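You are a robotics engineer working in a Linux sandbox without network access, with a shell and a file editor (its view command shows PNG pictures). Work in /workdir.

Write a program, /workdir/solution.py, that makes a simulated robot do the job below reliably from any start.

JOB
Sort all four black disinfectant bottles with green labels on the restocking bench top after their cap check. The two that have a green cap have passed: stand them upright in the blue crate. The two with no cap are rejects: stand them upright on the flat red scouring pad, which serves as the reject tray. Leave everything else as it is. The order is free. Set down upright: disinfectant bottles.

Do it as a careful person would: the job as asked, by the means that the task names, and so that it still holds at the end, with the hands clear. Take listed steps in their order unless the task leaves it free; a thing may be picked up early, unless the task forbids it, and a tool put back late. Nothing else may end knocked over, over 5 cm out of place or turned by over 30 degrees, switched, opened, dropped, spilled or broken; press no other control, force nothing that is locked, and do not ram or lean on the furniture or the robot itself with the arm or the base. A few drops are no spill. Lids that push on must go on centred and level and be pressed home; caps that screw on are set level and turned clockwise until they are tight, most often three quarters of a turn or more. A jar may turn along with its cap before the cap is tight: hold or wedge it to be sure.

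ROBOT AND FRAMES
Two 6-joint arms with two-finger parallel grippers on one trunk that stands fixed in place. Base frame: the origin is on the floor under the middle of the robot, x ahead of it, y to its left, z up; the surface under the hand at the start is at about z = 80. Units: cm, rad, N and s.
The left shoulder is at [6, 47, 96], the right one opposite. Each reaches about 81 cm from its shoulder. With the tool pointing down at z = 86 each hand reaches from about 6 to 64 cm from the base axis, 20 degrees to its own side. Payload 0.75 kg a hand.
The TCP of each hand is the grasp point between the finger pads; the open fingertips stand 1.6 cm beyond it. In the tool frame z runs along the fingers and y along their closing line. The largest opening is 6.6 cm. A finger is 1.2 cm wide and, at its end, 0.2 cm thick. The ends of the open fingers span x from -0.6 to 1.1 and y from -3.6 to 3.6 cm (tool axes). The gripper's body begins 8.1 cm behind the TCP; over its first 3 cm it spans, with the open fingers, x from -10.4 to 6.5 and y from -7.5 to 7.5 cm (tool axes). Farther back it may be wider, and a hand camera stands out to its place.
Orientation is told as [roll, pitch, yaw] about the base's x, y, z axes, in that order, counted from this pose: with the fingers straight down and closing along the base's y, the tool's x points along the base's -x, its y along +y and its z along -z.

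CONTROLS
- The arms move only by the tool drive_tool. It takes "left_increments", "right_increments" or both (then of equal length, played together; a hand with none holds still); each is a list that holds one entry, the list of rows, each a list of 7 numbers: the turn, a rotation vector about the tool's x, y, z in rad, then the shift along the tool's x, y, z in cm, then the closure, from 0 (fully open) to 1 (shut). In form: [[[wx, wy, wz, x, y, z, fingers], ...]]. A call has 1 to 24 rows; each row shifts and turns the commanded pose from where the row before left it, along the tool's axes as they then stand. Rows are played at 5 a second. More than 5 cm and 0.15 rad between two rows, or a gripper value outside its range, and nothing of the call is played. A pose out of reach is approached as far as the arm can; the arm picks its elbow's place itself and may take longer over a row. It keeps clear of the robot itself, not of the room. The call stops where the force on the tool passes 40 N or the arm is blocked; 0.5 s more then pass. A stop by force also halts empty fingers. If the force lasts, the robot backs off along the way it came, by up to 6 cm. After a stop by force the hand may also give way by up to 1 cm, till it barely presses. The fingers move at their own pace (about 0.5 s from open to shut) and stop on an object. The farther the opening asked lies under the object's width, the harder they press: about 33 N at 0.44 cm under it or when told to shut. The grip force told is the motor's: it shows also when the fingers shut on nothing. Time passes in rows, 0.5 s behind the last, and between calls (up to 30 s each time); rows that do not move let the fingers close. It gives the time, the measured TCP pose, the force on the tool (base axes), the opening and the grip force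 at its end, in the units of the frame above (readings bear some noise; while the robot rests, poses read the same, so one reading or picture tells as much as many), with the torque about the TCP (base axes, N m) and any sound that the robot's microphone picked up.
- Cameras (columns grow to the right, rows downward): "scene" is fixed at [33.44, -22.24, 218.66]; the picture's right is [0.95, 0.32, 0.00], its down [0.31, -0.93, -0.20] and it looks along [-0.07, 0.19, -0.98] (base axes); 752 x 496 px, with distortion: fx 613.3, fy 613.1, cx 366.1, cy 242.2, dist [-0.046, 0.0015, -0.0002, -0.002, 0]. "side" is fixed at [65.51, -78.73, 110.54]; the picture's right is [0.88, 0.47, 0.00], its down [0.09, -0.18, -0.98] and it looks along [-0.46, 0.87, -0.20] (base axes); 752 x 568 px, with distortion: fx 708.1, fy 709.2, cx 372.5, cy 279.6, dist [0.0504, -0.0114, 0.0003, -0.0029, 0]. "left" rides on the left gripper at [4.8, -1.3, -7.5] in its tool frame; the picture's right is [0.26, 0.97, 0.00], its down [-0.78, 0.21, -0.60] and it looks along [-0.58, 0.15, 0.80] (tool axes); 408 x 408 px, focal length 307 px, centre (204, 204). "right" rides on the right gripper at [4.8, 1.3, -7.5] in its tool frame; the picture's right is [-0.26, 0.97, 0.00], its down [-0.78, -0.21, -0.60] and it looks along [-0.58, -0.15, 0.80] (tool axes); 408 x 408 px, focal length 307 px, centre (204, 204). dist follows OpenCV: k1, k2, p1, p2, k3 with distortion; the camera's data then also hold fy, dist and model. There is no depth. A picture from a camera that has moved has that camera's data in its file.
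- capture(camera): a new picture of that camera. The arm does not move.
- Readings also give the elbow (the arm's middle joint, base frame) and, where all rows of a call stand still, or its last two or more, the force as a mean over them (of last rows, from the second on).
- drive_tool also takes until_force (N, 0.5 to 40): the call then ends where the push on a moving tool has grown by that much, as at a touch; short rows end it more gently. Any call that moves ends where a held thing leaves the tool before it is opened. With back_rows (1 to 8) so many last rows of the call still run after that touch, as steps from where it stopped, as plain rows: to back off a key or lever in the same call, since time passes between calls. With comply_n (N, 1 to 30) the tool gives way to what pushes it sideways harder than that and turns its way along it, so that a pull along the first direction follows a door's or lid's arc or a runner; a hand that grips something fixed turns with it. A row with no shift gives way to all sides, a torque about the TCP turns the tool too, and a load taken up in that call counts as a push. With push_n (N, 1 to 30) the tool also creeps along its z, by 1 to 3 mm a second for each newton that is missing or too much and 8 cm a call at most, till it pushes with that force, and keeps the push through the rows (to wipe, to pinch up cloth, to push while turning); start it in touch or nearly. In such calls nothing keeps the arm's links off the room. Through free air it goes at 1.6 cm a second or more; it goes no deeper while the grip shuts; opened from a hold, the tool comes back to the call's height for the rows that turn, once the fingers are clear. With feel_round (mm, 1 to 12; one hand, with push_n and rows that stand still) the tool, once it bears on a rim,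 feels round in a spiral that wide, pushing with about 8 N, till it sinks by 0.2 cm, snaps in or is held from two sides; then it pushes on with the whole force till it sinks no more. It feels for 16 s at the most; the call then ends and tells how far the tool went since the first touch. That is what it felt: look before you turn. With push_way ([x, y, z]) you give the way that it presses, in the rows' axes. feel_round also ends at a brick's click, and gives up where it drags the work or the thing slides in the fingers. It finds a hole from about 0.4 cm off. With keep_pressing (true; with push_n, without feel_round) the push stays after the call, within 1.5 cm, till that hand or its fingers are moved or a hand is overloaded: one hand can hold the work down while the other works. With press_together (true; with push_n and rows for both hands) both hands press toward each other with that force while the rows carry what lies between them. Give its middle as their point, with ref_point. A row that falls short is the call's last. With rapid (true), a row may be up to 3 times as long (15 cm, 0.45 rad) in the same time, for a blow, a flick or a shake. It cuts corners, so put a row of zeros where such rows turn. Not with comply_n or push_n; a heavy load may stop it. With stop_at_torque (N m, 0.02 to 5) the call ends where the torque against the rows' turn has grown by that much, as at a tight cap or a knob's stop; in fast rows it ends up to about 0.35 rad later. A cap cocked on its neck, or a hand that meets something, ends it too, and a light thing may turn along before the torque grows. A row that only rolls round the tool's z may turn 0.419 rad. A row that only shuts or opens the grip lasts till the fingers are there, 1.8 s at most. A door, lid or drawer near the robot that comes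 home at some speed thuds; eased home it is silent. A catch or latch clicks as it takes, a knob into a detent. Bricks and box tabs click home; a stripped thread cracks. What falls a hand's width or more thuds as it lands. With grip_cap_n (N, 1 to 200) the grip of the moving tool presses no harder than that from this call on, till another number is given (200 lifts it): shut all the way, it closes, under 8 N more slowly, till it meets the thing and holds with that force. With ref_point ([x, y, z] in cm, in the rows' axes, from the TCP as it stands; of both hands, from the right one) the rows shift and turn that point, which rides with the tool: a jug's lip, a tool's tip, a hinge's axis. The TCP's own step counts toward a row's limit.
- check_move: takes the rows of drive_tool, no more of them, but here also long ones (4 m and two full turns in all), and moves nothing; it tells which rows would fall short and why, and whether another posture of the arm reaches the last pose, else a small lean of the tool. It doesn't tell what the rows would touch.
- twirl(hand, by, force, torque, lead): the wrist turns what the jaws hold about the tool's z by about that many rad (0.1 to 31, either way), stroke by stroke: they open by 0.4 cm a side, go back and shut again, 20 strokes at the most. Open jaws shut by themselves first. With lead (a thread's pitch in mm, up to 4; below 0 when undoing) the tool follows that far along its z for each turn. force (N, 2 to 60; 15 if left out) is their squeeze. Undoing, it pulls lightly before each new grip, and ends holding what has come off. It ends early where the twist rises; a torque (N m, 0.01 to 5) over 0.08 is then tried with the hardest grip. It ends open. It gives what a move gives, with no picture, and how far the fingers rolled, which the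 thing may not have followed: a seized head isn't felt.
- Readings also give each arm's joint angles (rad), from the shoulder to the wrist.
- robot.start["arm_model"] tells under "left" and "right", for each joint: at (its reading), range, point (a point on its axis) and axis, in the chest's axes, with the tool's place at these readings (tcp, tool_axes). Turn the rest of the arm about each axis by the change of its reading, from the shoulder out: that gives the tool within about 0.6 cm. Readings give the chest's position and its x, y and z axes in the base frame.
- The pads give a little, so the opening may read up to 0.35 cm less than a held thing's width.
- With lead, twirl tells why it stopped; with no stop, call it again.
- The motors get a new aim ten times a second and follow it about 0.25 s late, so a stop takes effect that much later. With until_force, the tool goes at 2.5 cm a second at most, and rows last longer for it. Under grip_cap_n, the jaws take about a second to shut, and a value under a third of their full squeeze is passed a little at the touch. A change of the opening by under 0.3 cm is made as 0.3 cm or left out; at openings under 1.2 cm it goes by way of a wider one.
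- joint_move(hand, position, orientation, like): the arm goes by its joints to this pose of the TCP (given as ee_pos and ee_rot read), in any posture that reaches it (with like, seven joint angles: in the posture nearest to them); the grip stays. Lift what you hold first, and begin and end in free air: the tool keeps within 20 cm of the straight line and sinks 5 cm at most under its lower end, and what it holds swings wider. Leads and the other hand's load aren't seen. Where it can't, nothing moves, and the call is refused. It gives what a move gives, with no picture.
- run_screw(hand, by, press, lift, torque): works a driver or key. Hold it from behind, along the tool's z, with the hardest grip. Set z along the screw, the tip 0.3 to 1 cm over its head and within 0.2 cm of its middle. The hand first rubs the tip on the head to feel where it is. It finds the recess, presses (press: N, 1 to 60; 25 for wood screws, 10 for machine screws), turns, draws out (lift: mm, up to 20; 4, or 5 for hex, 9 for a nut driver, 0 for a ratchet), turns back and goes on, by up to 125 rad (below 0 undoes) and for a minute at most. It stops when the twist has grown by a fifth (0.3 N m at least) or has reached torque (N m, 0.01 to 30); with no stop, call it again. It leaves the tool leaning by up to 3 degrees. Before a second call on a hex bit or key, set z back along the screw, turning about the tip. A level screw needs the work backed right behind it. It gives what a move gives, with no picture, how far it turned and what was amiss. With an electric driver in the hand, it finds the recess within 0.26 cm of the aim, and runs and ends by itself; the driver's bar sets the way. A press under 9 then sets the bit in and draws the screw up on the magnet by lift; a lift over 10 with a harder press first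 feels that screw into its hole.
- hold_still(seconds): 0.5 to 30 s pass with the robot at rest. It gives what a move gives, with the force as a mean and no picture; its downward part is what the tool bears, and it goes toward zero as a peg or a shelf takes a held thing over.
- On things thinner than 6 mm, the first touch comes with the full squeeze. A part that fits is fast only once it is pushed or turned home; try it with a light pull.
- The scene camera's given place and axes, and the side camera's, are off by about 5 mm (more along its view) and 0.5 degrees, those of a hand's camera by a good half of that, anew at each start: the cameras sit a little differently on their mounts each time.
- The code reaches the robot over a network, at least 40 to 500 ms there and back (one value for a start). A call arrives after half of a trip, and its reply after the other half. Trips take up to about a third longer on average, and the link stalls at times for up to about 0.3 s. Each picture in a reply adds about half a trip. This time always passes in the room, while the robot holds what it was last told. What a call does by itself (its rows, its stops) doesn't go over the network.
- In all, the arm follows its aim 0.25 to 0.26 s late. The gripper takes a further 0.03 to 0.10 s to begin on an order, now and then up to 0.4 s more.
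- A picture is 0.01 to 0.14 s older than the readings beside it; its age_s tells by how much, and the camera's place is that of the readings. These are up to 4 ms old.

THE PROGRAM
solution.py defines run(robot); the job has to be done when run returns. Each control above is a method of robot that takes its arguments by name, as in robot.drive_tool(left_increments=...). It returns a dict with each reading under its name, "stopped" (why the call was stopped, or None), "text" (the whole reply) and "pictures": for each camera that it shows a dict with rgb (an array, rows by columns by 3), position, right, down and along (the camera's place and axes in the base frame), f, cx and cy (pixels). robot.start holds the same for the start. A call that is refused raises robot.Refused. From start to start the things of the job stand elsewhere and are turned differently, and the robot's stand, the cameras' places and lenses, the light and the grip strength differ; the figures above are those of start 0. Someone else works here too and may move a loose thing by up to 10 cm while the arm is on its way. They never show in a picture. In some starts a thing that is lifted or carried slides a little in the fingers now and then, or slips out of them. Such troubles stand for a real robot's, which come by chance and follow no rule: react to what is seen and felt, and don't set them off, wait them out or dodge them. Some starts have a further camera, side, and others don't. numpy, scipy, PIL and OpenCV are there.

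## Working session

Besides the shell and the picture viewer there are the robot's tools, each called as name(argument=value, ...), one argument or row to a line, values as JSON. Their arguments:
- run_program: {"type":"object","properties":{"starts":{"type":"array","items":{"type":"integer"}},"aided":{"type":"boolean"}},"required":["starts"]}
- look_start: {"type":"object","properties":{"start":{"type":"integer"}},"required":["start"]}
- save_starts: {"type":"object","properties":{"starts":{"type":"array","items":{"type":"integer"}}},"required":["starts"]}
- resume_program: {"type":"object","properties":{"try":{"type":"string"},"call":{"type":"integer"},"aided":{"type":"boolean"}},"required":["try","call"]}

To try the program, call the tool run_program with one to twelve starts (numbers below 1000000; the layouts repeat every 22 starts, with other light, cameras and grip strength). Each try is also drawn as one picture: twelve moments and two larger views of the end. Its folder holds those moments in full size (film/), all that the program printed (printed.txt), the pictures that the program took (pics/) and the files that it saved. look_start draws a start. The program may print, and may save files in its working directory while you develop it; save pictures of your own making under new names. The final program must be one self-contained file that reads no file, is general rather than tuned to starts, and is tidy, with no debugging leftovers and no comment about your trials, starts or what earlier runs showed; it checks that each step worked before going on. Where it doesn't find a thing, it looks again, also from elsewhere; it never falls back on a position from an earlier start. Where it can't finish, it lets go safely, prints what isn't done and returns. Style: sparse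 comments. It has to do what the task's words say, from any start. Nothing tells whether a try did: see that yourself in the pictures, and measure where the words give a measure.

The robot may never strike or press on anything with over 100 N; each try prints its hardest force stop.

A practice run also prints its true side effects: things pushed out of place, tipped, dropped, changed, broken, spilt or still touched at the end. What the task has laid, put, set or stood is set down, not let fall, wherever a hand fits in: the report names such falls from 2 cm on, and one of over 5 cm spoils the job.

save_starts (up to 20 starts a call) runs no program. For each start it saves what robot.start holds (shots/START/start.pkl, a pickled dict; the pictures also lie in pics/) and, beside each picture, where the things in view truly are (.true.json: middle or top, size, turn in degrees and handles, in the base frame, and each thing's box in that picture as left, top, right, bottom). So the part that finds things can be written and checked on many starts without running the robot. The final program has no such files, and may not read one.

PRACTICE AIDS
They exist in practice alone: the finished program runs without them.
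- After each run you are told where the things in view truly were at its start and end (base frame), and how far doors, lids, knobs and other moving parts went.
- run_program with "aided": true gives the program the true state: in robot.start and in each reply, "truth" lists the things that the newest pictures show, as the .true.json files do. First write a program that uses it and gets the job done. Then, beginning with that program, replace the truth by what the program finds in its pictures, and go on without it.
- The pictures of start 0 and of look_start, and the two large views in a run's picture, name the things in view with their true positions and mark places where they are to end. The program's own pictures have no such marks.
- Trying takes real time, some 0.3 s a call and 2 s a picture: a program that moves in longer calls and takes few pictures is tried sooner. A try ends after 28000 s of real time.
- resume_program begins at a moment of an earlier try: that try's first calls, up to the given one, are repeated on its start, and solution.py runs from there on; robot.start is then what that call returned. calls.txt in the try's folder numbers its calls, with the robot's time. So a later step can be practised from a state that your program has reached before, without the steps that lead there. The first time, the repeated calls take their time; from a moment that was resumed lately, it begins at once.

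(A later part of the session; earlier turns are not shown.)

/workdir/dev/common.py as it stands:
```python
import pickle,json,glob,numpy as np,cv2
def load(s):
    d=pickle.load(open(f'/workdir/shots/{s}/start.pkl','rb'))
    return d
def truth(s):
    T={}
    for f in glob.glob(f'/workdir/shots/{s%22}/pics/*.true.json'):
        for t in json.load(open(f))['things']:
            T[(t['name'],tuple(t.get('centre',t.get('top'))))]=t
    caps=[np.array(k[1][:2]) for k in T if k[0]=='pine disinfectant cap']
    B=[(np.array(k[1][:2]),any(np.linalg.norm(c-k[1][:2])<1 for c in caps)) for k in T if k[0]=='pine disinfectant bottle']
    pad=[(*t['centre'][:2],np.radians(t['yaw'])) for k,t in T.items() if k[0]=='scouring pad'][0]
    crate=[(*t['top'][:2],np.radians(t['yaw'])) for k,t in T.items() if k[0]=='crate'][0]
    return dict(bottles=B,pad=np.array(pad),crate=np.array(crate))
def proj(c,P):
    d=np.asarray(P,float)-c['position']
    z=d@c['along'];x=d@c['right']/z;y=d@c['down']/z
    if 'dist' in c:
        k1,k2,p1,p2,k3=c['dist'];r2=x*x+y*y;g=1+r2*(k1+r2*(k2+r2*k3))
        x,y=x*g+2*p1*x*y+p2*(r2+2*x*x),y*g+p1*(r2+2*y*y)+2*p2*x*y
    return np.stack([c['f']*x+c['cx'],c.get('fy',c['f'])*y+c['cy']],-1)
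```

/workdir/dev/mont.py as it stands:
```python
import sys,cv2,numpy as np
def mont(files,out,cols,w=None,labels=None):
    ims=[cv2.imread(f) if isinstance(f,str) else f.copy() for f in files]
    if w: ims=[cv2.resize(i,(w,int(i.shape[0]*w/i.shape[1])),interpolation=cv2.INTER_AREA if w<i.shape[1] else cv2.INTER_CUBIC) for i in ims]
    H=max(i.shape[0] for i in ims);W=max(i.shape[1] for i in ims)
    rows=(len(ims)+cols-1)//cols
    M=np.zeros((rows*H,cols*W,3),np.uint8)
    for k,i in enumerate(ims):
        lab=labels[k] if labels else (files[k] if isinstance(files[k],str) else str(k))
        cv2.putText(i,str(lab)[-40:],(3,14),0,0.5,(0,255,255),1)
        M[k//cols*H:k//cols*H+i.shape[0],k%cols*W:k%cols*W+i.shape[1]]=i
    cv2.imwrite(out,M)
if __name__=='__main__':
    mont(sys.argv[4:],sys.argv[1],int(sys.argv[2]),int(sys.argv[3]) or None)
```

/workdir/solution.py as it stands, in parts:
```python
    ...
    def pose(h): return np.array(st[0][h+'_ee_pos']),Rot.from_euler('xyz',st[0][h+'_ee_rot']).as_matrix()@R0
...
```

View /workdir/runs/003_start14/film.png

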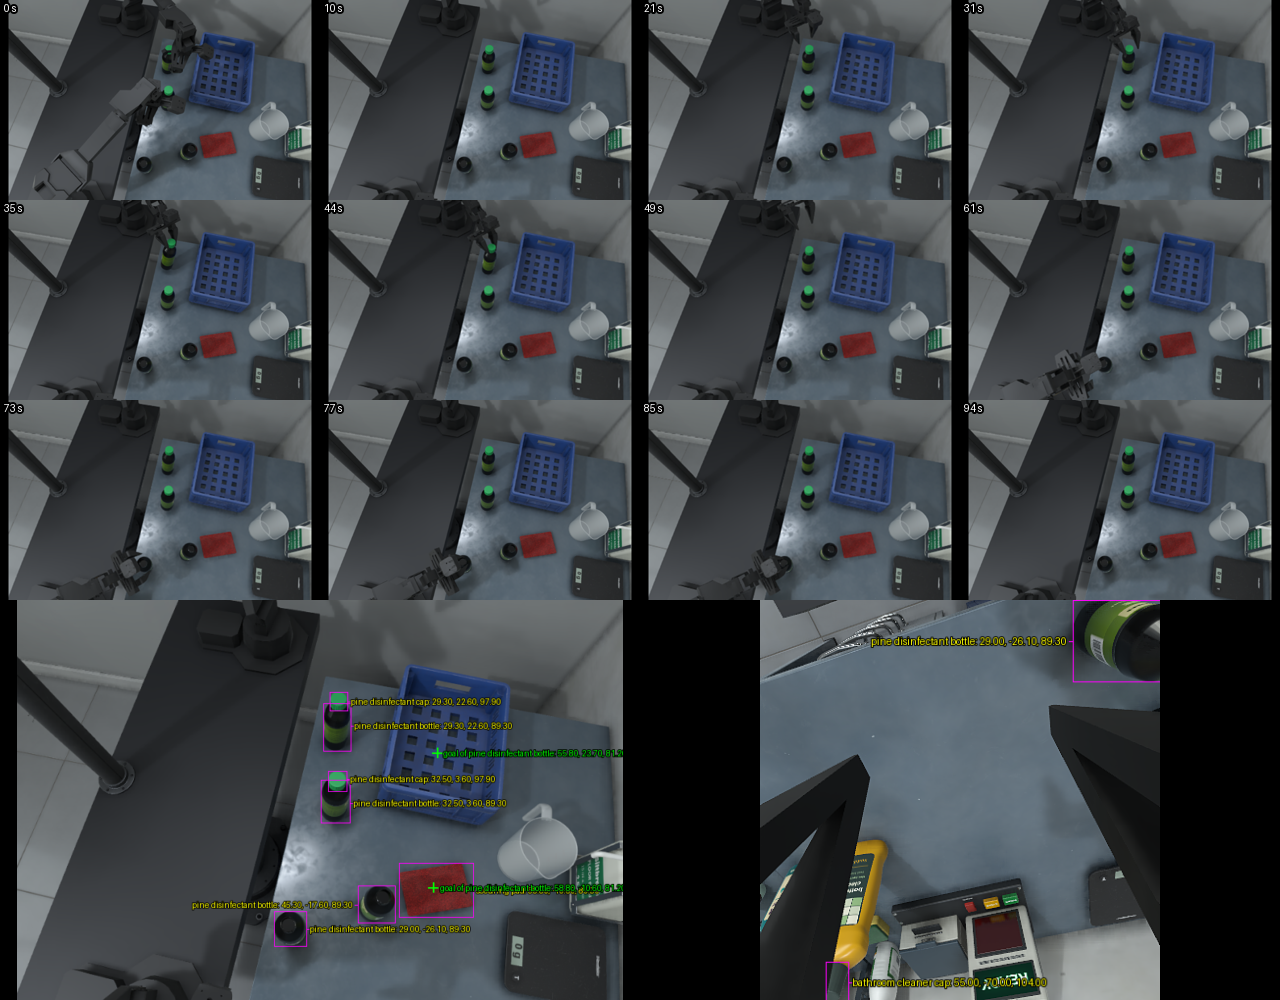

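```bash
cd /workdir; python3 - <<'E'
import sys;sys.path.insert(0,'dev')
from common import *
from mont import mont
log=pickle.load(open('runs/003_start19/log.pkl','rb'))
ims=[];lab=[]
for tag,c,r in log:
    if c in('left','right') and tag not in ('open','shut'):
        p=r['pictures'][c];im=p['rgb'][...,::-1].copy()
        for t in r['truth']:
            if t['name']=='pine disinfectant bottle':
                for z,rad in[(0,2.9),(11,3),(18.6,1.35)]:
                    a=np.linspace(0,6.28,30);P=np.array(t['centre'])+np.c_[rad*np.cos(a),rad*np.sin(a),0*a+z-9.3]
                    if ((P-p['position'])@p['along']).min()>1: cv2.polylines(im,[proj(p,P).astype(np.int32)],False,(255,0,255),1)
        ims.append(im);lab.append(str(tag))
mont(ims,'dev/m1.png',7,280,lab)
E
```

```text
(no output)
```

View /workdir/dev/m1.png

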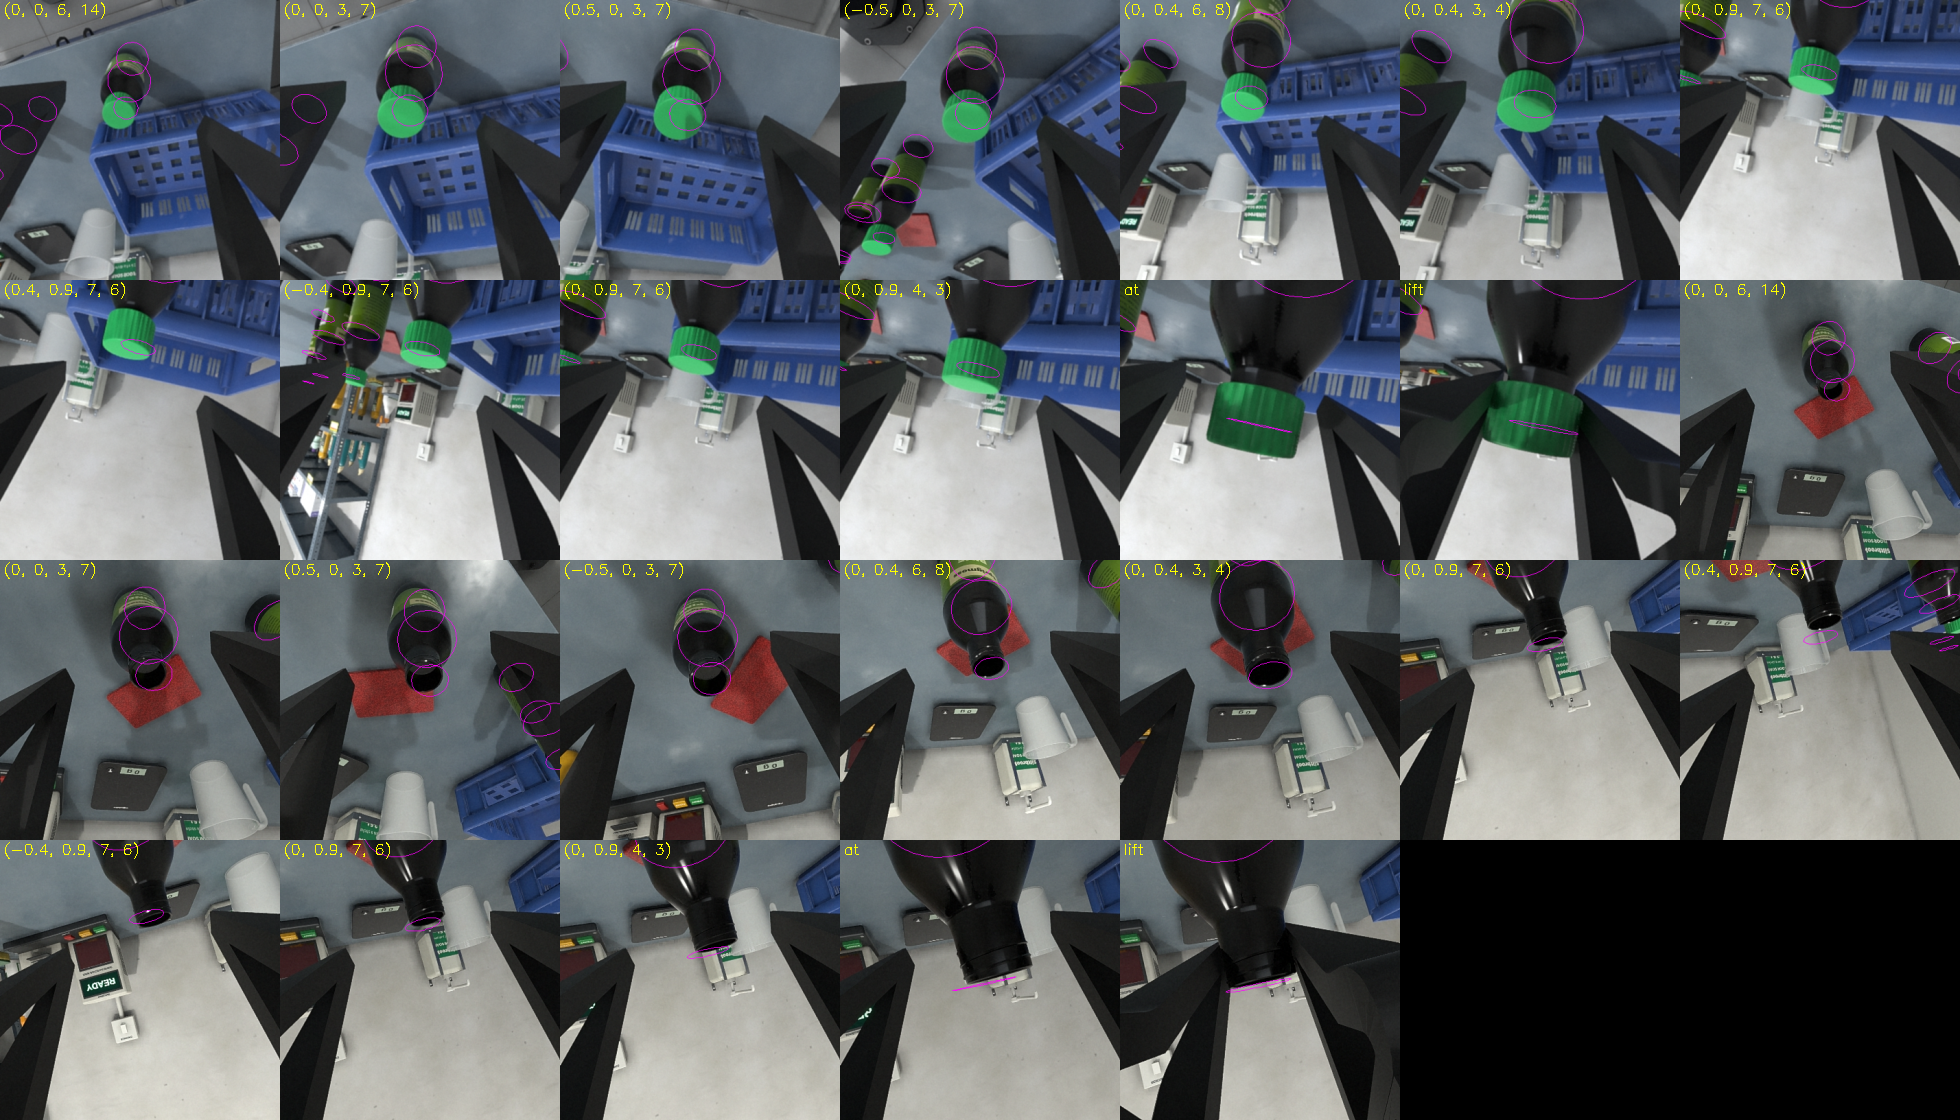

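```bash
cd /workdir; mkdir -p parts; cat > parts/10_head.py <<'E'
"""Sort four disinfectant bottles: capped ones into the crate, open ones onto the pad."""
from dataclasses import dataclass, field, replace
from itertools import product

import cv2
import numpy as np
from scipy.sparse import coo_matrix
from scipy.sparse.csgraph import dijkstra
from scipy.spatial.transform import Rotation

BENCH_Z = 80.0
PAD_HALF, PAD_TOP = np.array([7.5, 5.0]), BENCH_Z + 0.9
CRATE_HALF, CRATE_INNER = np.array([17.0, 13.0]), np.array([15.1, 11.1])
CRATE_FLOOR, CRATE_RIM = BENCH_Z + 1.2, BENCH_Z + 12.0
BODY_R = 3.1
GRIP_HEIGHT = 17.7
UP = np.array([0.0, 0.0, 1.0])


@dataclass(eq=False)
class Bottle:
    foot: np.ndarray
    capped: bool


@dataclass
class World:
    bottles: list
    pad: np.ndarray  # x, y, heading of the long side
    crate: np.ndarray

    def without(self, bottle):
        return replace(self, bottles=[b for b in self.bottles if b is not bottle])


def norm(v):
    return np.linalg.norm(v, axis=-1)


def unit(v):
    return v / np.maximum(norm(v), 1e-9)[..., None]


def planar_axes(frame):
    c, s = np.cos(frame[2]), np.sin(frame[2])
    return np.array([[c, s], [-s, c]])


def to_local(frame, xy):
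    return (xy[..., :2] - frame[:2]) @ planar_axes(frame).T


def to_base(frame, local):
    return frame[:2] + np.asarray(local) @ planar_axes(frame)


def outside(frame, half, xy):
    """Signed distance from a rectangle."""
    over = np.abs(to_local(frame, xy)) - half
    return norm(np.maximum(over, 0)) + np.minimum(over.max(-1), 0)
E
cat > parts/30_plan.py <<'E'


# Planning. A pose is [x, y, z, swing, lean]: the tool leans out from straight down,
# in a direction that is swung from the one pointing away from the shoulder.

SHOULDER = {"left": np.array([6.0, 47.0, 96.0]), "right": np.array([6.0, -47.0, 96.0])}
UPPER_ARM, FOREARM, WRIST_TO_TCP = 30.6, 30.0, 20.0
TOOL_DOWN = np.diag([-1.0, 1.0, -1.0])
STAND_EDGE, STAND_TOP = 19.0, 84.0
# Balls (x, y, z, radius in the tool frame) that cover the open gripper.
HAND_BALLS = np.array(
    [[x, side * y, z, r] for side in (-1, 1) for x, y, z, r in
     [(0.2, 3.4, 0.8, 0.8), (0, 4.0, -2.4, 1.5), (0, 4.5, -6.0, 2.4), (0, 5.2, -10.0, 3.1), (0, 1.8, -10.0, 3.1)]]
    + [[5.0, 0, -8.8, 2.2], [-8.0, 0, -13.0, 4.0], [0, 0, -15.0, 3.6], [0, 0, -20.0, 4.0]])


def tool_axes(hand, pose):
    away = pose[..., :2] - SHOULDER[hand][:2]
    heading = np.arctan2(away[..., 1], away[..., 0]) + pose[..., 3]
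    ch, sh, cl, sl = np.cos(heading), np.sin(heading), np.cos(pose[..., 4]), np.sin(pose[..., 4])
    columns = [(-cl * ch, -cl * sh, -sl), (-sh, ch, 0 * ch), (sl * ch, sl * sh, -cl)]
    return np.stack([np.stack(c, -1) for c in columns], -1)


def posture(hand, pose, stretch=59.6):
    """Whether the arm reaches the poses well inside its joint ranges, with its elbow and wrist."""
    along = tool_axes(hand, pose)[..., 2]
    wrist = pose[..., :3] - WRIST_TO_TCP * along
    span = wrist - SHOULDER[hand]
    out = unit(span * [1, 1, 0])
    bend = np.arccos(np.clip((norm(span) ** 2 - UPPER_ARM ** 2 - FOREARM ** 2) / (2 * UPPER_ARM * FOREARM), -1, 1))
    upper = np.arccos(unit(span)[..., 2]) - np.arctan2(FOREARM * np.sin(bend), UPPER_ARM + FOREARM * np.cos(bend))
    elbow = SHOULDER[hand] + UPPER_ARM * (np.sin(upper)[..., None] * out + np.cos(upper)[..., None] * UP)
    fore, side = unit(wrist - elbow), np.cross(UP, out)
    pitch = np.arccos(np.clip((fore * along).sum(-1), -1, 1))
    roll = np.arctan2((side * along).sum(-1), (np.cross(side, fore) * along).sum(-1))
    reached = ((norm(span) < stretch) & (norm(span[..., :2]) > 9) & (bend < 2.55) & (upper > -0.9)
               & (pitch > 0.16) & (pitch < 2.1) & (np.abs(roll) < 2.0))
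    return reached, elbow, wrist


def arm_balls(hand, tcp, axes, elbow):
    wrist = tcp - WRIST_TO_TCP * axes[..., 2]
    share = np.linspace(0.15, 1, 6)[:, None]
    links = [a[..., None, :] + share * (elbow - a)[..., None, :] for a in (wrist, SHOULDER[hand])]
    on_hand = tcp[..., None, :] + np.einsum("...ij,kj->...ki", axes, HAND_BALLS[:, :3])
    return np.concatenate([on_hand] + links, -2), np.r_[HAND_BALLS[:, 3], np.full(2 * len(share), 3.8)]


def gap(world, points, radius=0.0):
    """Distance from the things on the bench to level discs at these points."""
    def apart(level, top):
        return np.hypot(np.maximum(level - radius, 0), np.maximum(points[..., 2] - top, 0))

    wall = np.maximum(outside(world.crate, CRATE_HALF, points), -outside(world.crate, CRATE_INNER, points))
    gaps = [apart(wall, CRATE_RIM), apart(points[..., 0] - STAND_EDGE, STAND_TOP)]
    for bottle in world.bottles:
        level = norm(points[..., :2] - bottle.foot[:2])
        gaps += [apart(level - BODY_R, bottle.foot[2] + 14.5), apart(level - 1.8, bottle.foot[2] + 19.0)]
    return np.min(gaps, 0)


def room(hand, pose, world, loaded=False):
    """Clearance of the arm, and of the bottle that it holds; below zero where out of reach."""
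    reached, elbow, _ = posture(hand, pose)
    centres, radii = arm_balls(hand, pose[..., :3], tool_axes(hand, pose), elbow)
    free = (gap(world, centres) - radii).min(-1)
    if loaded:
        free = np.minimum(free, gap(world, pose[..., :3] - (GRIP_HEIGHT + SAG) * UP, BODY_R))
    return np.where(reached, free, -1.0)


SAG = 1.5
LIFT = 4.5
TRAVEL_Z = 107.0


def shifted(pose, by):
    return pose + np.r_[by, 0, 0]


def grip_pose(foot, swing, lean):
    return np.r_[foot + GRIP_HEIGHT * UP, swing, lean]


def way_out(hand, pose):
    """From a bottle's neck back along the fingers and up to travelling height."""
    back = -tool_axes(hand, pose)[:, 2] * [1, 1, 0]
    back += 0.25 * unit(back) * np.cos(pose[4])
    return [pose, shifted(pose, 4.0 * back + 3.8 * UP), shifted(pose, 8.5 * back + (TRAVEL_Z - pose[2]) * UP)]


def densify(path, step=1.0):
    legs = [np.linspace(a, b, int(norm((b - a)[:3]) / step) + 2)[1:] for a, b in zip(path[:-1], path[1:])]
    return np.vstack([path[0]] + legs)


def carry_path(hand, start, goal, world):
    """The way for a held bottle, round or over the other things, or None."""
    known = [start[:2], goal[:2], world.pad[:2], world.crate[:2]] + [b.foot[:2] for b in world.bottles]
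    hull = cv2.convexHull(np.float32(known))

    def toll(poses):
        stray = np.array([-cv2.pointPolygonTest(hull, (float(x), float(y)), True) for x, y in poses[:, :2]])
        free = np.full(len(poses), -1.0)
        free[stray < 9] = room(hand, poses[stray < 9], world, loaded=True)
        price = 1 + 1.5 * np.maximum(4 - free, 0) ** 2 + 0.5 * np.maximum(stray - 2, 0)
        return np.where(free > 0.7, price, np.inf)

    def cost(path):
        poses = densify(path)
        return (toll(poses[1:]) * np.maximum(norm(np.diff(poses[:, :3], axis=0)), 1e-6)).sum()

    low = min(start[2], goal[2])
    grid = np.stack(np.meshgrid(np.arange(22, 82, 2.0), np.arange(-56, 57, 2.0), low + np.arange(0, 21, 4.0),
                                start[3], start[4], indexing="ij"), -1)[:, :, :, 0, 0]
    nodes = grid.reshape(-1, 5)
    price = toll(nodes)
    index = np.pad(np.where(np.isfinite(price), np.arange(len(nodes)), -1).reshape(grid.shape[:3]), 1,
                   constant_values=-1)
    pairs = np.hstack([np.stack([index.ravel(), np.roll(index, step, (0, 1, 2)).ravel()])
                       for step in product((-1, 0, 1), repeat=3) if step > (0, 0, 0)])
    a, b = pairs[:, (pairs >= 0).all(0)]
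    graph = coo_matrix((norm(nodes[a] - nodes[b]) * (price[a] + price[b]) / 2, (a, b)), shape=(len(nodes),) * 2)
    first, last = (np.argmin(norm(nodes - end) + 0.05 * price) for end in (start, goal))
    length, before = dijkstra(graph, directed=False, indices=last, return_predecessors=True)
    if not np.isfinite(length[first]):
        return None
    chain = [first]
    while chain[-1] != last:
        chain.append(before[chain[-1]])
    rough = [start] + list(nodes[chain]) + [goal]
    legs = [cost(rough[i:i + 2]) for i in range(len(rough) - 1)]
    path, i = [start], 0
    while i < len(legs):
        i = next(j for j in range(len(legs), i, -1)
                 if j == i + 1 or cost([rough[i], rough[j]]) < 1.02 * sum(legs[i:j]))
        path.append(rough[i])
    return path if np.isfinite(cost(path)) else None


def in_place(bottle, world, slack=0.0):
    if bottle.capped:
        return outside(world.crate, CRATE_INNER, bottle.foot) < -1
    return outside(world.pad, PAD_HALF, bottle.foot) < slack - BODY_R


def free_spots(capped, hand, world):
    """Places for a bottle's foot in the crate or on the pad, the best first."""
    if capped:
        spots = [np.r_[to_base(world.crate, local), CRATE_FLOOR]
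                 for local in product((-9.0, -5.5, 5.5, 9.0), (-4.5, 0.0, 4.5))]
        spots = [s for s in spots if gap(world, s, BODY_R) > 2.5]
        return sorted(spots, key=lambda s: 0.1 * norm(s - SHOULDER[hand]) - min(gap(world, s, BODY_R), 6))
    spots = [np.r_[to_base(world.pad, local), PAD_TOP] for local in product((-3.7, 3.7), (-0.9, 0.9))]
    spots = [s for s in spots if gap(world, s, BODY_R) > 0.7]
    return sorted(spots, key=lambda s: -0.05 * norm(s - SHOULDER[hand]) - min(gap(world, s, BODY_R), 3))


@dataclass
class Move:
    hand: str
    bottle: Bottle
    pick: np.ndarray
    put: np.ndarray
    cost: float


def grip_room(hand, pose, world):
    return room(hand, densify([shifted(pose, LIFT * UP)] + way_out(hand, pose), 2.0), world).min()


def options(hand, bottle, spots, world):
    """Grips with which this hand can both take the bottle and stand it on one of the spots."""
    rest = world.without(bottle)
    for swing, lean in product(np.radians([0, -20, 20, -40, 40]), np.radians(np.arange(15, 81, 5))):
        pick = grip_pose(bottle.foot, swing, lean)
        at_pick = grip_room(hand, pick, rest)
        for rank, spot in enumerate(spots if at_pick > 1 else []):
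            put = grip_pose(spot, swing, lean)
            free = min(at_pick, grip_room(hand, put, rest))
            if free > 1:
                yield Move(hand, bottle, pick, put, lean + 0.6 * abs(swing) + 0.15 * rank + 0.4 * max(2.5 - free, 0))


def first_possible(moves, world):
    for move in sorted(moves, key=lambda m: m.cost)[:25]:
        ends = (shifted(pose, LIFT * UP) for pose in (move.pick, move.put))
        if carry_path(move.hand, *ends, world.without(move.bottle)):
            return move
    return None


def next_move(world, waiting):
    return first_possible([m for b in waiting for hand in SHOULDER
                           for m in options(hand, b, free_spots(b.capped, hand, world.without(b)), world)], world)
E
cat > dev/plantest.py <<'E'
import sys,time;sys.path.insert(0,'dev')
from common import truth
exec(open('parts/10_head.py').read()+open('parts/30_plan.py').read())
for s in range(22):
    T=truth(s);w=World([Bottle(np.r_[xy,80.],c) for xy,c in T['bottles']],T['pad'],T['crate'])
    t=time.time();out=[]
    for k in range(6):
        todo=[b for b in w.bottles if not in_place(b,w)]
        if not todo:break
        m=next_move(w,todo)
        if m is None: out.append('STUCK');break
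        p=carry_path(m.hand,shifted(m.pick,LIFT*UP),shifted(m.put,LIFT*UP),w.without(m.bottle))
        out.append(f"{m.hand[0]}{'C' if m.bottle.capped else 'o'} {np.degrees(m.pick[3:]).round()} n{len(p)} z{max(q[2] for q in p):.0f} c{room(m.hand,densify(p),w.without(m.bottle),True).min():.1f}")
        m.bottle.foot=m.put[:3]-GRIP_HEIGHT*UP
    print(s,' | '.join(out),round(time.time()-t,1))
E
python3 dev/plantest.py
```

```text
0 lC [ 0. 15.] n5 z118 c3.5 | lC [ 0. 15.] n5 z118 c2.5 | ro [ 0. 15.] n2 z103 c5.1 | ro [20. 15.] n3 z103 c1.4 3.3
1 lC [ 0. 15.] n5 z118 c3.0 | lC [ 0. 15.] n4 z118 c3.2 | ro [ 0. 15.] n2 z103 c9.4 | ro [ 0. 20.] n4 z103 c1.4 3.6
2 lC [ 0. 15.] n4 z118 c3.2 | lC [ 0. 15.] n5 z118 c2.5 | ro [ 0. 40.] n2 z103 c3.2 | ro [ 0. 20.] n2 z103 c1.4 3.5
3 lC [ 0. 15.] n4 z118 c3.3 | lC [ 0. 15.] n4 z118 c3.5 | ro [ 0. 40.] n2 z103 c9.6 | STUCK 3.3
4 lC [ 0. 15.] n5 z118 c3.1 | ro [ 0. 15.] n2 z103 c9.4 | ro [ 0. 15.] n2 z103 c1.4 | lC [ 0. 25.] n5 z114 c1.2 3.4
5 lC [ 0. 15.] n4 z118 c2.3 | ro [ 0. 30.] n2 z103 c7.7 | ro [ 0. 15.] n2 z103 c1.4 | lC [ 0. 30.] n6 z118 c1.7 3.9
6 lC [ 0. 15.] n4 z118 c3.6 | lC [ 0. 15.] n5 z118 c3.6 | ro [ 0. 15.] n4 z103 c3.6 | ro [ 0. 15.] n2 z103 c1.4 3.4
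7 lC [ 0. 15.] n4 z118 c3.2 | ro [ 0. 15.] n2 z103 c5.9 | ro [ 0. 15.] n2 z103 c1.4 | lC [ 0. 35.] n5 z118 c1.7 3.7
8 lC [ 0. 15.] n4 z118 c3.6 | lC [ 0. 15.] n5 z118 c2.1 | ro [ 0. 15.] n2 z103 c5.8 | ro [ 0. 15.] n2 z103 c1.4 3.5
9 lC [ 0. 25.] n4 z118 c3.5 | lC [ 0. 30.] n4 z118 c3.5 | ro [ 0. 40.] n2 z103 c11.0 | ro [20. 35.] n3 z103 c1.4 3.5
10 ro [ 0. 15.] n5 z103 c3.0 | lC [ 0. 25.] n4 z118 c3.3 | ro [20. 15.] n4 z103 c1.4 | lC [ 0. 35.] n6 z114 c1.4 4.5
11 lC [ 0. 20.] n4 z118 c2.5 | lC [ 0. 30.] n4 z118 c3.0 | ro [ 0. 40.] n2 z103 c10.0 | ro [ 0. 25.] n2 z103 c1.4 3.8
12 lC [ 0. 20.] n4 z118 c3.3 | lC [ 0. 20.] n6 z118 c1.2 | ro [ 0. 50.] n2 z103 c6.0 | ro [ 0. 35.] n2 z103 c1.4 3.3
13 lC [ 0. 15.] n4 z118 c2.7 | lC [ 0. 20.] n4 z118 c3.1 | ro [ 0. 55.] n2 z103 c5.1 | lo [-20.  75.] n3 z103 c1.4 3.5
14 lC [ 0. 15.] n4 z118 c3.4 | lC [ 0. 15.] n5 z118 c3.1 | ro [ 0. 40.] n2 z103 c8.0 | ro [ 0. 20.] n2 z103 c1.4 3.4
15 lC [ 0. 15.] n4 z118 c3.7 | ro [ 0. 15.] n2 z103 c4.5 | ro [ 0. 15.] n2 z103 c1.4 | lC [ 0. 20.] n5 z114 c3.0 3.6
16 lC [ 0. 15.] n4 z118 c3.7 | lC [ 0. 25.] n5 z118 c2.0 | ro [ 0. 20.] n2 z103 c7.5 | ro [ 0. 35.] n3 z103 c1.4 3.3
17 lC [ 0. 15.] n5 z118 c3.6 | lC [ 0. 15.] n5 z118 c2.8 | ro [ 0. 30.] n2 z103 c6.0 | ro [-20.  25.] n3 z103 c1.4 3.4
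18 lC [ 0. 15.] n4 z114 c2.3 | lC [ 0. 35.] n5 z122 c2.8 | ro [ 0. 30.] n2 z103 c10.1 | STUCK 3.2
19 lC [ 0. 15.] n4 z118 c3.1 | lC [ 0. 20.] n4 z114 c3.0 | ro [ 0. 30.] n2 z103 c7.6 | ro [-20.  20.] n2 z103 c1.4 3.0
20 lC [ 0. 15.] n5 z118 c3.1 | lC [ 0. 35.] n4 z118 c2.7 | ro [ 0. 35.] n2 z103 c5.7 | ro [-40.  70.] n3 z103 c1.4 2.9
21 lC [ 0. 15.] n4 z118 c3.4 | lC [ 0. 20.] n4 z118 c3.2 | ro [ 0. 30.] n2 z103 c4.1 | ro [ 0. 15.] n3 z103 c1.4 3.4
```

```bash
cd /workdir; python3 - <<'E'
s=open('parts/30_plan.py').read()
s=s[:s.index('def first_possible')]+'''def sorting_moves(world, bottles):
    return (move for b in bottles for hand in SHOULDER
            for move in options(hand, b, free_spots(b.capped, hand, world.without(b)), world))


def outcome(move, world):
    placed = Bottle(move.put[:3] - GRIP_HEIGHT * UP, move.bottle.capped)
    return replace(world, bottles=world.without(move.bottle).bottles + [placed])


def can_carry(move, world):
    ends = (shifted(pose, LIFT * UP) for pose in (move.pick, move.put))
    return carry_path(move.hand, *ends, world.without(move.bottle)) is not None


def next_move(world, waiting):
    """The move that is easiest together with the one that it leaves for the other bottle of its kind."""
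    for capped in (False, True):
        kind = [b for b in waiting if b.capped == capped]
        ranked, tried = [], {}
        for move in sorted(sorting_moves(world, kind), key=lambda m: m.cost):
            key = (move.bottle, *move.put[:2].round(1))
            if key not in tried:
                others = [b for b in kind if b is not move.bottle]
                tried[key] = min((m.cost for m in sorting_moves(outcome(move, world), others)), default=9 * len(others))
            ranked.append((move.cost ** 2 + tried[key] ** 2, move))
        for _, move in sorted(ranked, key=lambda r: r[0])[:25]:
            if can_carry(move, world):
                return move
    return None
'''
s=s.replace('''    for swing, lean in product(np.radians([0, -20, 20, -40, 40]), np.radians(np.arange(15, 81, 5))):
        pick = grip_pose(bottle.foot, swing, lean)
        at_pick = grip_room(hand, pick, rest)
        for rank, spot in enumerate(spots if at_pick > 1 else []):
            put = grip_pose(spot, swing, lean)
            free = min(at_pick, grip_room(hand, put, rest))
            if free > 1:
                yield Move(hand, bottle, pick, put, lean + 0.6 * abs(swing) + 0.15 * rank + 0.4 * max(2.5 - free, 0))
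''','''    picks = grip_poses(bottle.foot)
    at_pick = grip_room(hand, picks, rest)
    usable = at_pick > 1
    for rank, spot in enumerate(spots if usable.any() else []):
        puts = grip_poses(spot)[usable]
        for pick, put, free in zip(picks[usable], puts, np.minimum(at_pick[usable], grip_room(hand, puts, rest))):
            if free > 1:
                yield Move(hand, bottle, pick, put, put[4] + 0.6 * abs(put[3]) + 0.05 * rank + 0.4 * max(2.5 - free, 0))
''')
s=s.replace('''def grip_room(hand, pose, world):
    return room(hand, densify([shifted(pose, LIFT * UP)] + way_out(hand, pose), 2.0), world).min()
''','''def grip_room(hand, poses, world):
    marks = np.array([shifted(poses, LIFT * UP)] + way_out(hand, poses))
    return room(hand, np.concatenate([marks, (marks[1:] + marks[:-1]) / 2]), world).min(0)
''')
s=s.replace('''    return pose + np.r_[by, 0, 0]
''','''    moved = np.array(pose, float)
    moved[..., :3] += by
    return moved
''')
s=s.replace('''def grip_pose(foot, swing, lean):
    return np.r_[foot + GRIP_HEIGHT * UP, swing, lean]
''','''def grip_poses(foot):
    angles = product(np.radians([0, -20, 20, -40, 40]), np.radians(np.arange(15, 81, 5)))
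    return np.array([np.r_[foot + GRIP_HEIGHT * UP, swing, lean] for swing, lean in angles])
''')
s=s.replace('''    back = -tool_axes(hand, pose)[:, 2] * [1, 1, 0]
    back += 0.25 * unit(back) * np.cos(pose[4])
    return [pose, shifted(pose, 4.0 * back + 3.8 * UP), shifted(pose, 8.5 * back + (TRAVEL_Z - pose[2]) * UP)]
''','''    axes = tool_axes(hand, pose)
    back = (0.25 * axes[..., 0] - axes[..., 2]) * [1, 1, 0]
    return [pose, shifted(pose, 4.0 * back + 3.8 * UP), shifted(pose, 8.5 * back + 8.0 * UP)]
''')
open('parts/30_plan.py','w').write(s)
E
python3 dev/plantest.py
cat > parts/40_move.py <<'E'


# Motion

class Interrupted(Exception):
    """A step did not go as planned; the bench has to be looked at afresh."""


class Arm:
    def __init__(self, robot, hand):
        self.robot, self.hand, self.closure = robot, hand, 0.0
        self.home = np.array([25.0, SHOULDER[hand][1], 112.0, 0.0, 0.2])
        self.read(robot.start)
        self.trust_readings()

    def read(self, reply):
        self.tcp = np.array(reply[self.hand + "_ee_pos"])
        self.axes = Rotation.from_euler("xyz", reply[self.hand + "_ee_rot"]).as_matrix() @ TOOL_DOWN
        self.width = reply[self.hand + "_width"]
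        self.force = np.array(reply[self.hand + "_force"])
        self.joints = reply[self.hand + "_joint angles"]

    def trust_readings(self):
        """Take the measured pose for the commanded one, which a stop leaves unknown."""
        away = self.tcp - SHOULDER[self.hand]
        swing = np.arctan2(-self.axes[0, 1], self.axes[1, 1]) - np.arctan2(away[1], away[0])
        self.pose = np.r_[self.tcp, (swing + np.pi) % (2 * np.pi) - np.pi, np.arctan2(-self.axes[2, 0], -self.axes[2, 2])]
        self.command = self.tcp, self.axes
        self.exact = False

    def drive(self, poses):
        rows = []
        for pose in poses:
            place, axes = self.command
            self.pose, self.command = pose, (pose[:3], tool_axes(self.hand, pose))
            turn = Rotation.from_matrix(axes.T @ self.command[1]).as_rotvec()
            rows.append(np.r_[turn, axes.T @ (pose[:3] - place), self.closure].tolist())
        reply = self.robot.drive_tool(**{self.hand + "_increments": [rows]})
        self.read(reply)
        trouble = reply["stopped"] or next((key for key in reply if "out of reach" in key), None)
        if trouble:
            self.trust_readings()
            raise Interrupted(trouble)

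    def follow(self, path, step=3.0):
        """Move through the poses, starting and ending each call gently."""
        path = np.array([self.pose] + list(path))
        heading = tool_axes(self.hand, path)[..., 1]
        change = np.diff(path, axis=0)
        turn = norm(np.diff(heading, axis=0)) + np.abs(change[:, 4])
        done = np.r_[0, np.cumsum(np.maximum(norm(change[:, :3]), 36 * turn) + 1e-6)] / step
        marks = np.linspace(0, done[-1], int(done[-1] / 18) + 2)
        for begin, end in zip(marks[:-1], marks[1:]):
            count = int(min(end - begin + 5, 3 * (end - begin) + 1))
            pace = np.minimum(np.minimum(np.arange(count) + 1, count - np.arange(count)), 4)
            at = begin + (end - begin) * np.cumsum(pace) / pace.sum()
            self.drive(np.stack([np.interp(at, done, column) for column in path.T], -1))

    def nudge(self, by, step=1.5):
        self.follow([shifted(self.pose, by)], step)

    def settle(self, place, within=0.2):
        """Make up for the joints' give until the reading is at the place."""
        for _ in range(3):
            if norm(place - self.tcp) > within:
                self.nudge(np.clip(place - self.tcp, -2.5, 2.5))

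    def fingers(self, closure):
        self.closure = closure
        self.drive([self.pose] * 2)

    def park(self):
        self.follow([shifted(self.pose, max(TRAVEL_Z - self.pose[2], 0) * UP), self.home])
        if not self.exact:
            angles = Rotation.from_matrix(self.command[1] @ TOOL_DOWN).as_euler("xyz")
            self.read(self.robot.joint_move(hand=self.hand, position=self.home[:3].tolist(),
                                            orientation=angles.tolist(), like=self.joints))
            self.exact = True
E
cat > dev/aided1.py <<'E'

import pickle
def from_truth(T,old=None):
    caps=[np.array(t['centre']) for t in T if t['name']=='pine disinfectant cap']
    B=[Bottle(np.r_[t['centre'][:2],t['foot_top_z'][0]],any(norm(c-t['centre'])<9 for c in caps)) for t in T if t['name']=='pine disinfectant bottle' and t['tilt']<20]
    pad=[np.r_[t['centre'][:2],np.radians(t['yaw'])] for t in T if t['name']=='scouring pad']
    cr=[np.r_[t['top'][:2],np.radians(t['yaw'])] for t in T if t['name']=='crate']
    return World(B,pad[0] if pad else old.pad,cr[0] if cr else old.crate)
def run(robot):
    log=[]
    arms={h:Arm(robot,h) for h in SHOULDER}
    fixed=[c for c in ('scene','side') if c in robot.start['pictures']]
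    def snap(tag,cams):
        T={}
        for c in cams:
            r=robot.capture(camera=c)
            log.append(dict(tag=tag,cam=c,pic=r['pictures'][c],truth=r['truth'],arms={h:(a.tcp,a.axes,a.width,a.joints) for h,a in arms.items()}))
            for t in r['truth']:
                p=np.array(t.get('centre',t.get('top')))
                if not any(k[0]==t['name'] and norm(p-k[1])<2 for k in T): T[(t['name'],tuple(p))]=t
        return list(T.values())
    def held(a,T,tag):
        B=[t for t in T if t['name']=='pine disinfectant bottle']
        t=min(B,key=lambda t:norm(a.tcp-t['centre']))
        print('   ',tag,'cmd',a.pose[:3].round(1),'err',(a.tcp-a.pose[:3]).round(2),'F',a.force,'w',a.width,'bottle-tcp',(t['centre']-a.tcp).round(1),'tilt',t['tilt'],'foot',t['foot_top_z'][0])
    try:
        for a in arms.values(): a.park();print('park err',a.tcp-a.pose[:3])
        w=from_truth(robot.start['truth'])
        for k in range(7):
            w=from_truth(snap('survey',fixed),w)
            print('world',[(b.foot.tolist(),b.capped) for b in w.bottles],w.pad.round(2),w.crate.round(2))
            todo=[b for b in w.bottles if not in_place(b,w,1.5)]
            if not todo: break
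            m=next_move(w,todo)
            if m is None: print('STUCK');break
            a=arms[m.hand];print('move',m.hand,m.pick.round(2),m.put.round(2))
            try:
                way=way_out(m.hand,m.pick)
                a.follow([way[2]]);w2=from_truth(snap('far',[m.hand]+fixed),w)
                if any(min(norm(b.foot-c.foot) for c in w.bottles)>1 for b in w2.bottles) or norm(w2.pad-w.pad)>1 or norm(w2.crate-w.crate)>1: raise Interrupted('MOVED at far')
                a.follow([way[1]],1.5);a.settle(way[1][:3]);w2=from_truth(snap('near',[m.hand]),w)
                if any(min(norm(b.foot-c.foot) for c in w.bottles)>1 for b in w2.bottles): raise Interrupted('MOVED at near')
                a.nudge(m.pick[:3]-a.tcp,1.);a.settle(m.pick[:3]);held(a,snap('at',[m.hand]),'at')
                a.fingers(1.);held(a,snap('shut',[m.hand]),'shut')
                z0=a.tcp[2]-m.bottle.foot[2]
                path=carry_path(m.hand,shifted(m.pick,LIFT*UP),shifted(m.put,LIFT*UP),w.without(m.bottle))
                a.follow(path[:1],1.2);held(a,snap('lift',[m.hand]),'lift')
                a.follow(path[1:],2.);held(a,snap('carried',[m.hand]),'carried')
                a.settle(m.put[:3]+2*UP);T=snap('hover',[m.hand]+fixed);held(a,T,'hover')
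                w2=from_truth(T,w)
                if norm(w2.pad-w.pad)>1 or norm(w2.crate-w.crate)>1: print('MOVED goal',w2.pad,w2.crate)
                lag=a.tcp[2]-a.pose[2];tr=[]
                for i in range(12):
                    a.nudge(-0.4*UP);l=a.tcp[2]-a.pose[2];tr.append((round(float(a.tcp[2]-m.put[2]),2),round(float(l),2),float(a.force[2])))
                    if a.pose[2]+lag<m.put[2]-1.3: break
                print('    down',tr)
                held(a,snap('down',[m.hand]+fixed),'down')
                a.fingers(0.);held(a,snap('open',[m.hand]),'open')
                a.follow(way_out(m.hand,m.put)[1:],1.5);T=snap('after',[m.hand])
                t=min([t for t in T if t['name']=='pine disinfectant bottle'],key=lambda t:norm(m.put[:3]-t['centre']))
                e=np.r_[t['centre'][:2]-m.put[:2],0];ax=tool_axes(m.hand,m.put)
                print('PLACED',m.hand,'lean',np.degrees(m.put[3:]).round(),'out',round(e@np.cross(ax[:,1],UP),2),'side',round(e@ax[:,1],2),'tilt',t['tilt'])
            except Interrupted as e:
                print('INTERRUPTED',e,a.tcp);held(a,snap('trouble',[m.hand]+fixed),'trouble');a.fingers(0.)
            a.park()
    finally:
        pickle.dump(log,open('log.pkl','wb'))
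        print('.'*3000)
E
cat parts/10_head.py parts/30_plan.py parts/40_move.py dev/aided1.py > solution.py; sed -i "s/print('.'\*3000)/print(' '*3000)/" solution.py
```

```text
0 ro [ 0. 15.] n2 z103 c2.9 | ro [20. 15.] n3 z103 c1.4 | lC [ 0. 15.] n5 z118 c3.5 | lC [ 0. 15.] n6 z118 c2.5 3.0
1 ro [ 0. 15.] n2 z103 c9.4 | ro [ 0. 20.] n4 z103 c1.4 | lC [ 0. 15.] n5 z118 c3.0 | lC [ 0. 15.] n4 z118 c3.2 3.2
2 ro [ 0. 40.] n2 z103 c3.2 | ro [ 0. 20.] n2 z103 c1.4 | lC [ 0. 15.] n4 z118 c3.2 | lC [ 0. 15.] n5 z118 c2.5 3.2
3 ro [-20.  60.] n2 z103 c8.0 | ro [ 0. 35.] n2 z103 c1.2 | lC [ 0. 15.] n4 z118 c3.3 | lC [ 0. 15.] n4 z118 c3.5 2.8
4 ro [ 0. 15.] n2 z103 c9.4 | ro [ 0. 15.] n2 z103 c1.4 | lC [ 0. 15.] n5 z118 c3.1 | lC [ 0. 25.] n5 z114 c1.2 2.6
5 ro [ 0. 25.] n2 z103 c8.1 | ro [ 0. 15.] n2 z103 c1.4 | lC [ 0. 15.] n5 z118 c2.7 | lC [ 0. 20.] n5 z114 c1.0 3.1
6 ro [ 0. 15.] n4 z103 c3.6 | ro [ 0. 15.] n2 z103 c1.4 | lC [ 0. 15.] n4 z118 c3.6 | lC [ 0. 15.] n5 z118 c3.6 2.9
7 ro [ 0. 15.] n2 z103 c5.9 | ro [ 0. 15.] n2 z103 c1.4 | lC [ 0. 15.] n4 z118 c3.4 | lC [ 0. 25.] n4 z118 c2.6 2.9
8 ro [ 0. 15.] n2 z103 c5.8 | ro [ 0. 15.] n2 z103 c1.4 | lC [ 0. 15.] n4 z118 c3.6 | lC [ 0. 15.] n5 z118 c2.1 2.9
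9 ro [ 0. 40.] n2 z103 c6.2 | ro [20. 35.] n3 z103 c1.4 | lC [ 0. 30.] n5 z118 c3.2 | lC [ 0. 20.] n5 z118 c1.6 3.2
10 ro [ 0. 15.] n5 z103 c3.0 | ro [20. 15.] n4 z103 c1.4 | lC [ 0. 25.] n4 z118 c3.3 | lC [ 0. 35.] n6 z114 c1.4 3.2
11 ro [ 0. 40.] n2 z103 c6.8 | ro [ 0. 25.] n2 z103 c1.4 | lC [ 0. 20.] n4 z118 c2.5 | lC [ 0. 25.] n5 z118 c2.3 3.3
12 ro [ 0. 50.] n2 z103 c6.0 | ro [ 0. 35.] n2 z103 c1.4 | lC [ 0. 20.] n4 z118 c3.3 | lC [ 0. 20.] n6 z118 c1.2 2.6
13 ro [ 0. 55.] n2 z103 c5.1 | lo [-20.  70.] n3 z103 c1.2 | lC [ 0. 15.] n4 z118 c2.7 | lC [ 0. 15.] n5 z118 c1.3 3.0
14 ro [ 0. 40.] n2 z103 c8.0 | ro [ 0. 20.] n2 z103 c1.4 | lC [ 0. 15.] n4 z118 c3.4 | lC [ 0. 15.] n5 z118 c3.1 3.2
15 ro [ 0. 15.] n2 z103 c4.5 | ro [ 0. 15.] n2 z103 c1.4 | lC [ 0. 15.] n4 z118 c3.7 | lC [ 0. 20.] n5 z114 c3.0 3.2
16 ro [ 0. 35.] n2 z103 c3.8 | ro [ 0. 20.] n2 z103 c1.4 | lC [ 0. 15.] n4 z118 c3.7 | lC [ 0. 25.] n5 z118 c2.0 3.0
17 ro [ 0. 30.] n2 z103 c6.0 | ro [-20.  25.] n3 z103 c1.4 | lC [ 0. 15.] n5 z118 c3.6 | lC [ 0. 15.] n5 z118 c2.8 2.9
18 ro [ 0. 45.] n2 z103 c7.4 | ro [ 0. 30.] n2 z103 c1.4 | lC [ 0. 15.] n4 z114 c2.3 | lC [ 0. 35.] n5 z122 c2.8 3.4
19 ro [ 0. 30.] n2 z103 c3.8 | ro [-20.  20.] n2 z103 c1.4 | lC [ 0. 15.] n4 z118 c3.1 | lC [ 0. 15.] n6 z114 c1.5 2.8
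20 ro [-20.  55.] n5 z122 c3.5 | ro [ 0. 35.] n2 z103 c1.4 | lC [ 0. 15.] n5 z118 c3.1 | lC [ 0. 35.] n4 z118 c2.7 2.7
21 ro [ 0. 30.] n2 z103 c4.1 | ro [ 0. 15.] n3 z103 c1.4 | lC [ 0. 15.] n4 z118 c3.4 | lC [ 0. 15.] n5 z118 c2.1 2.9
```

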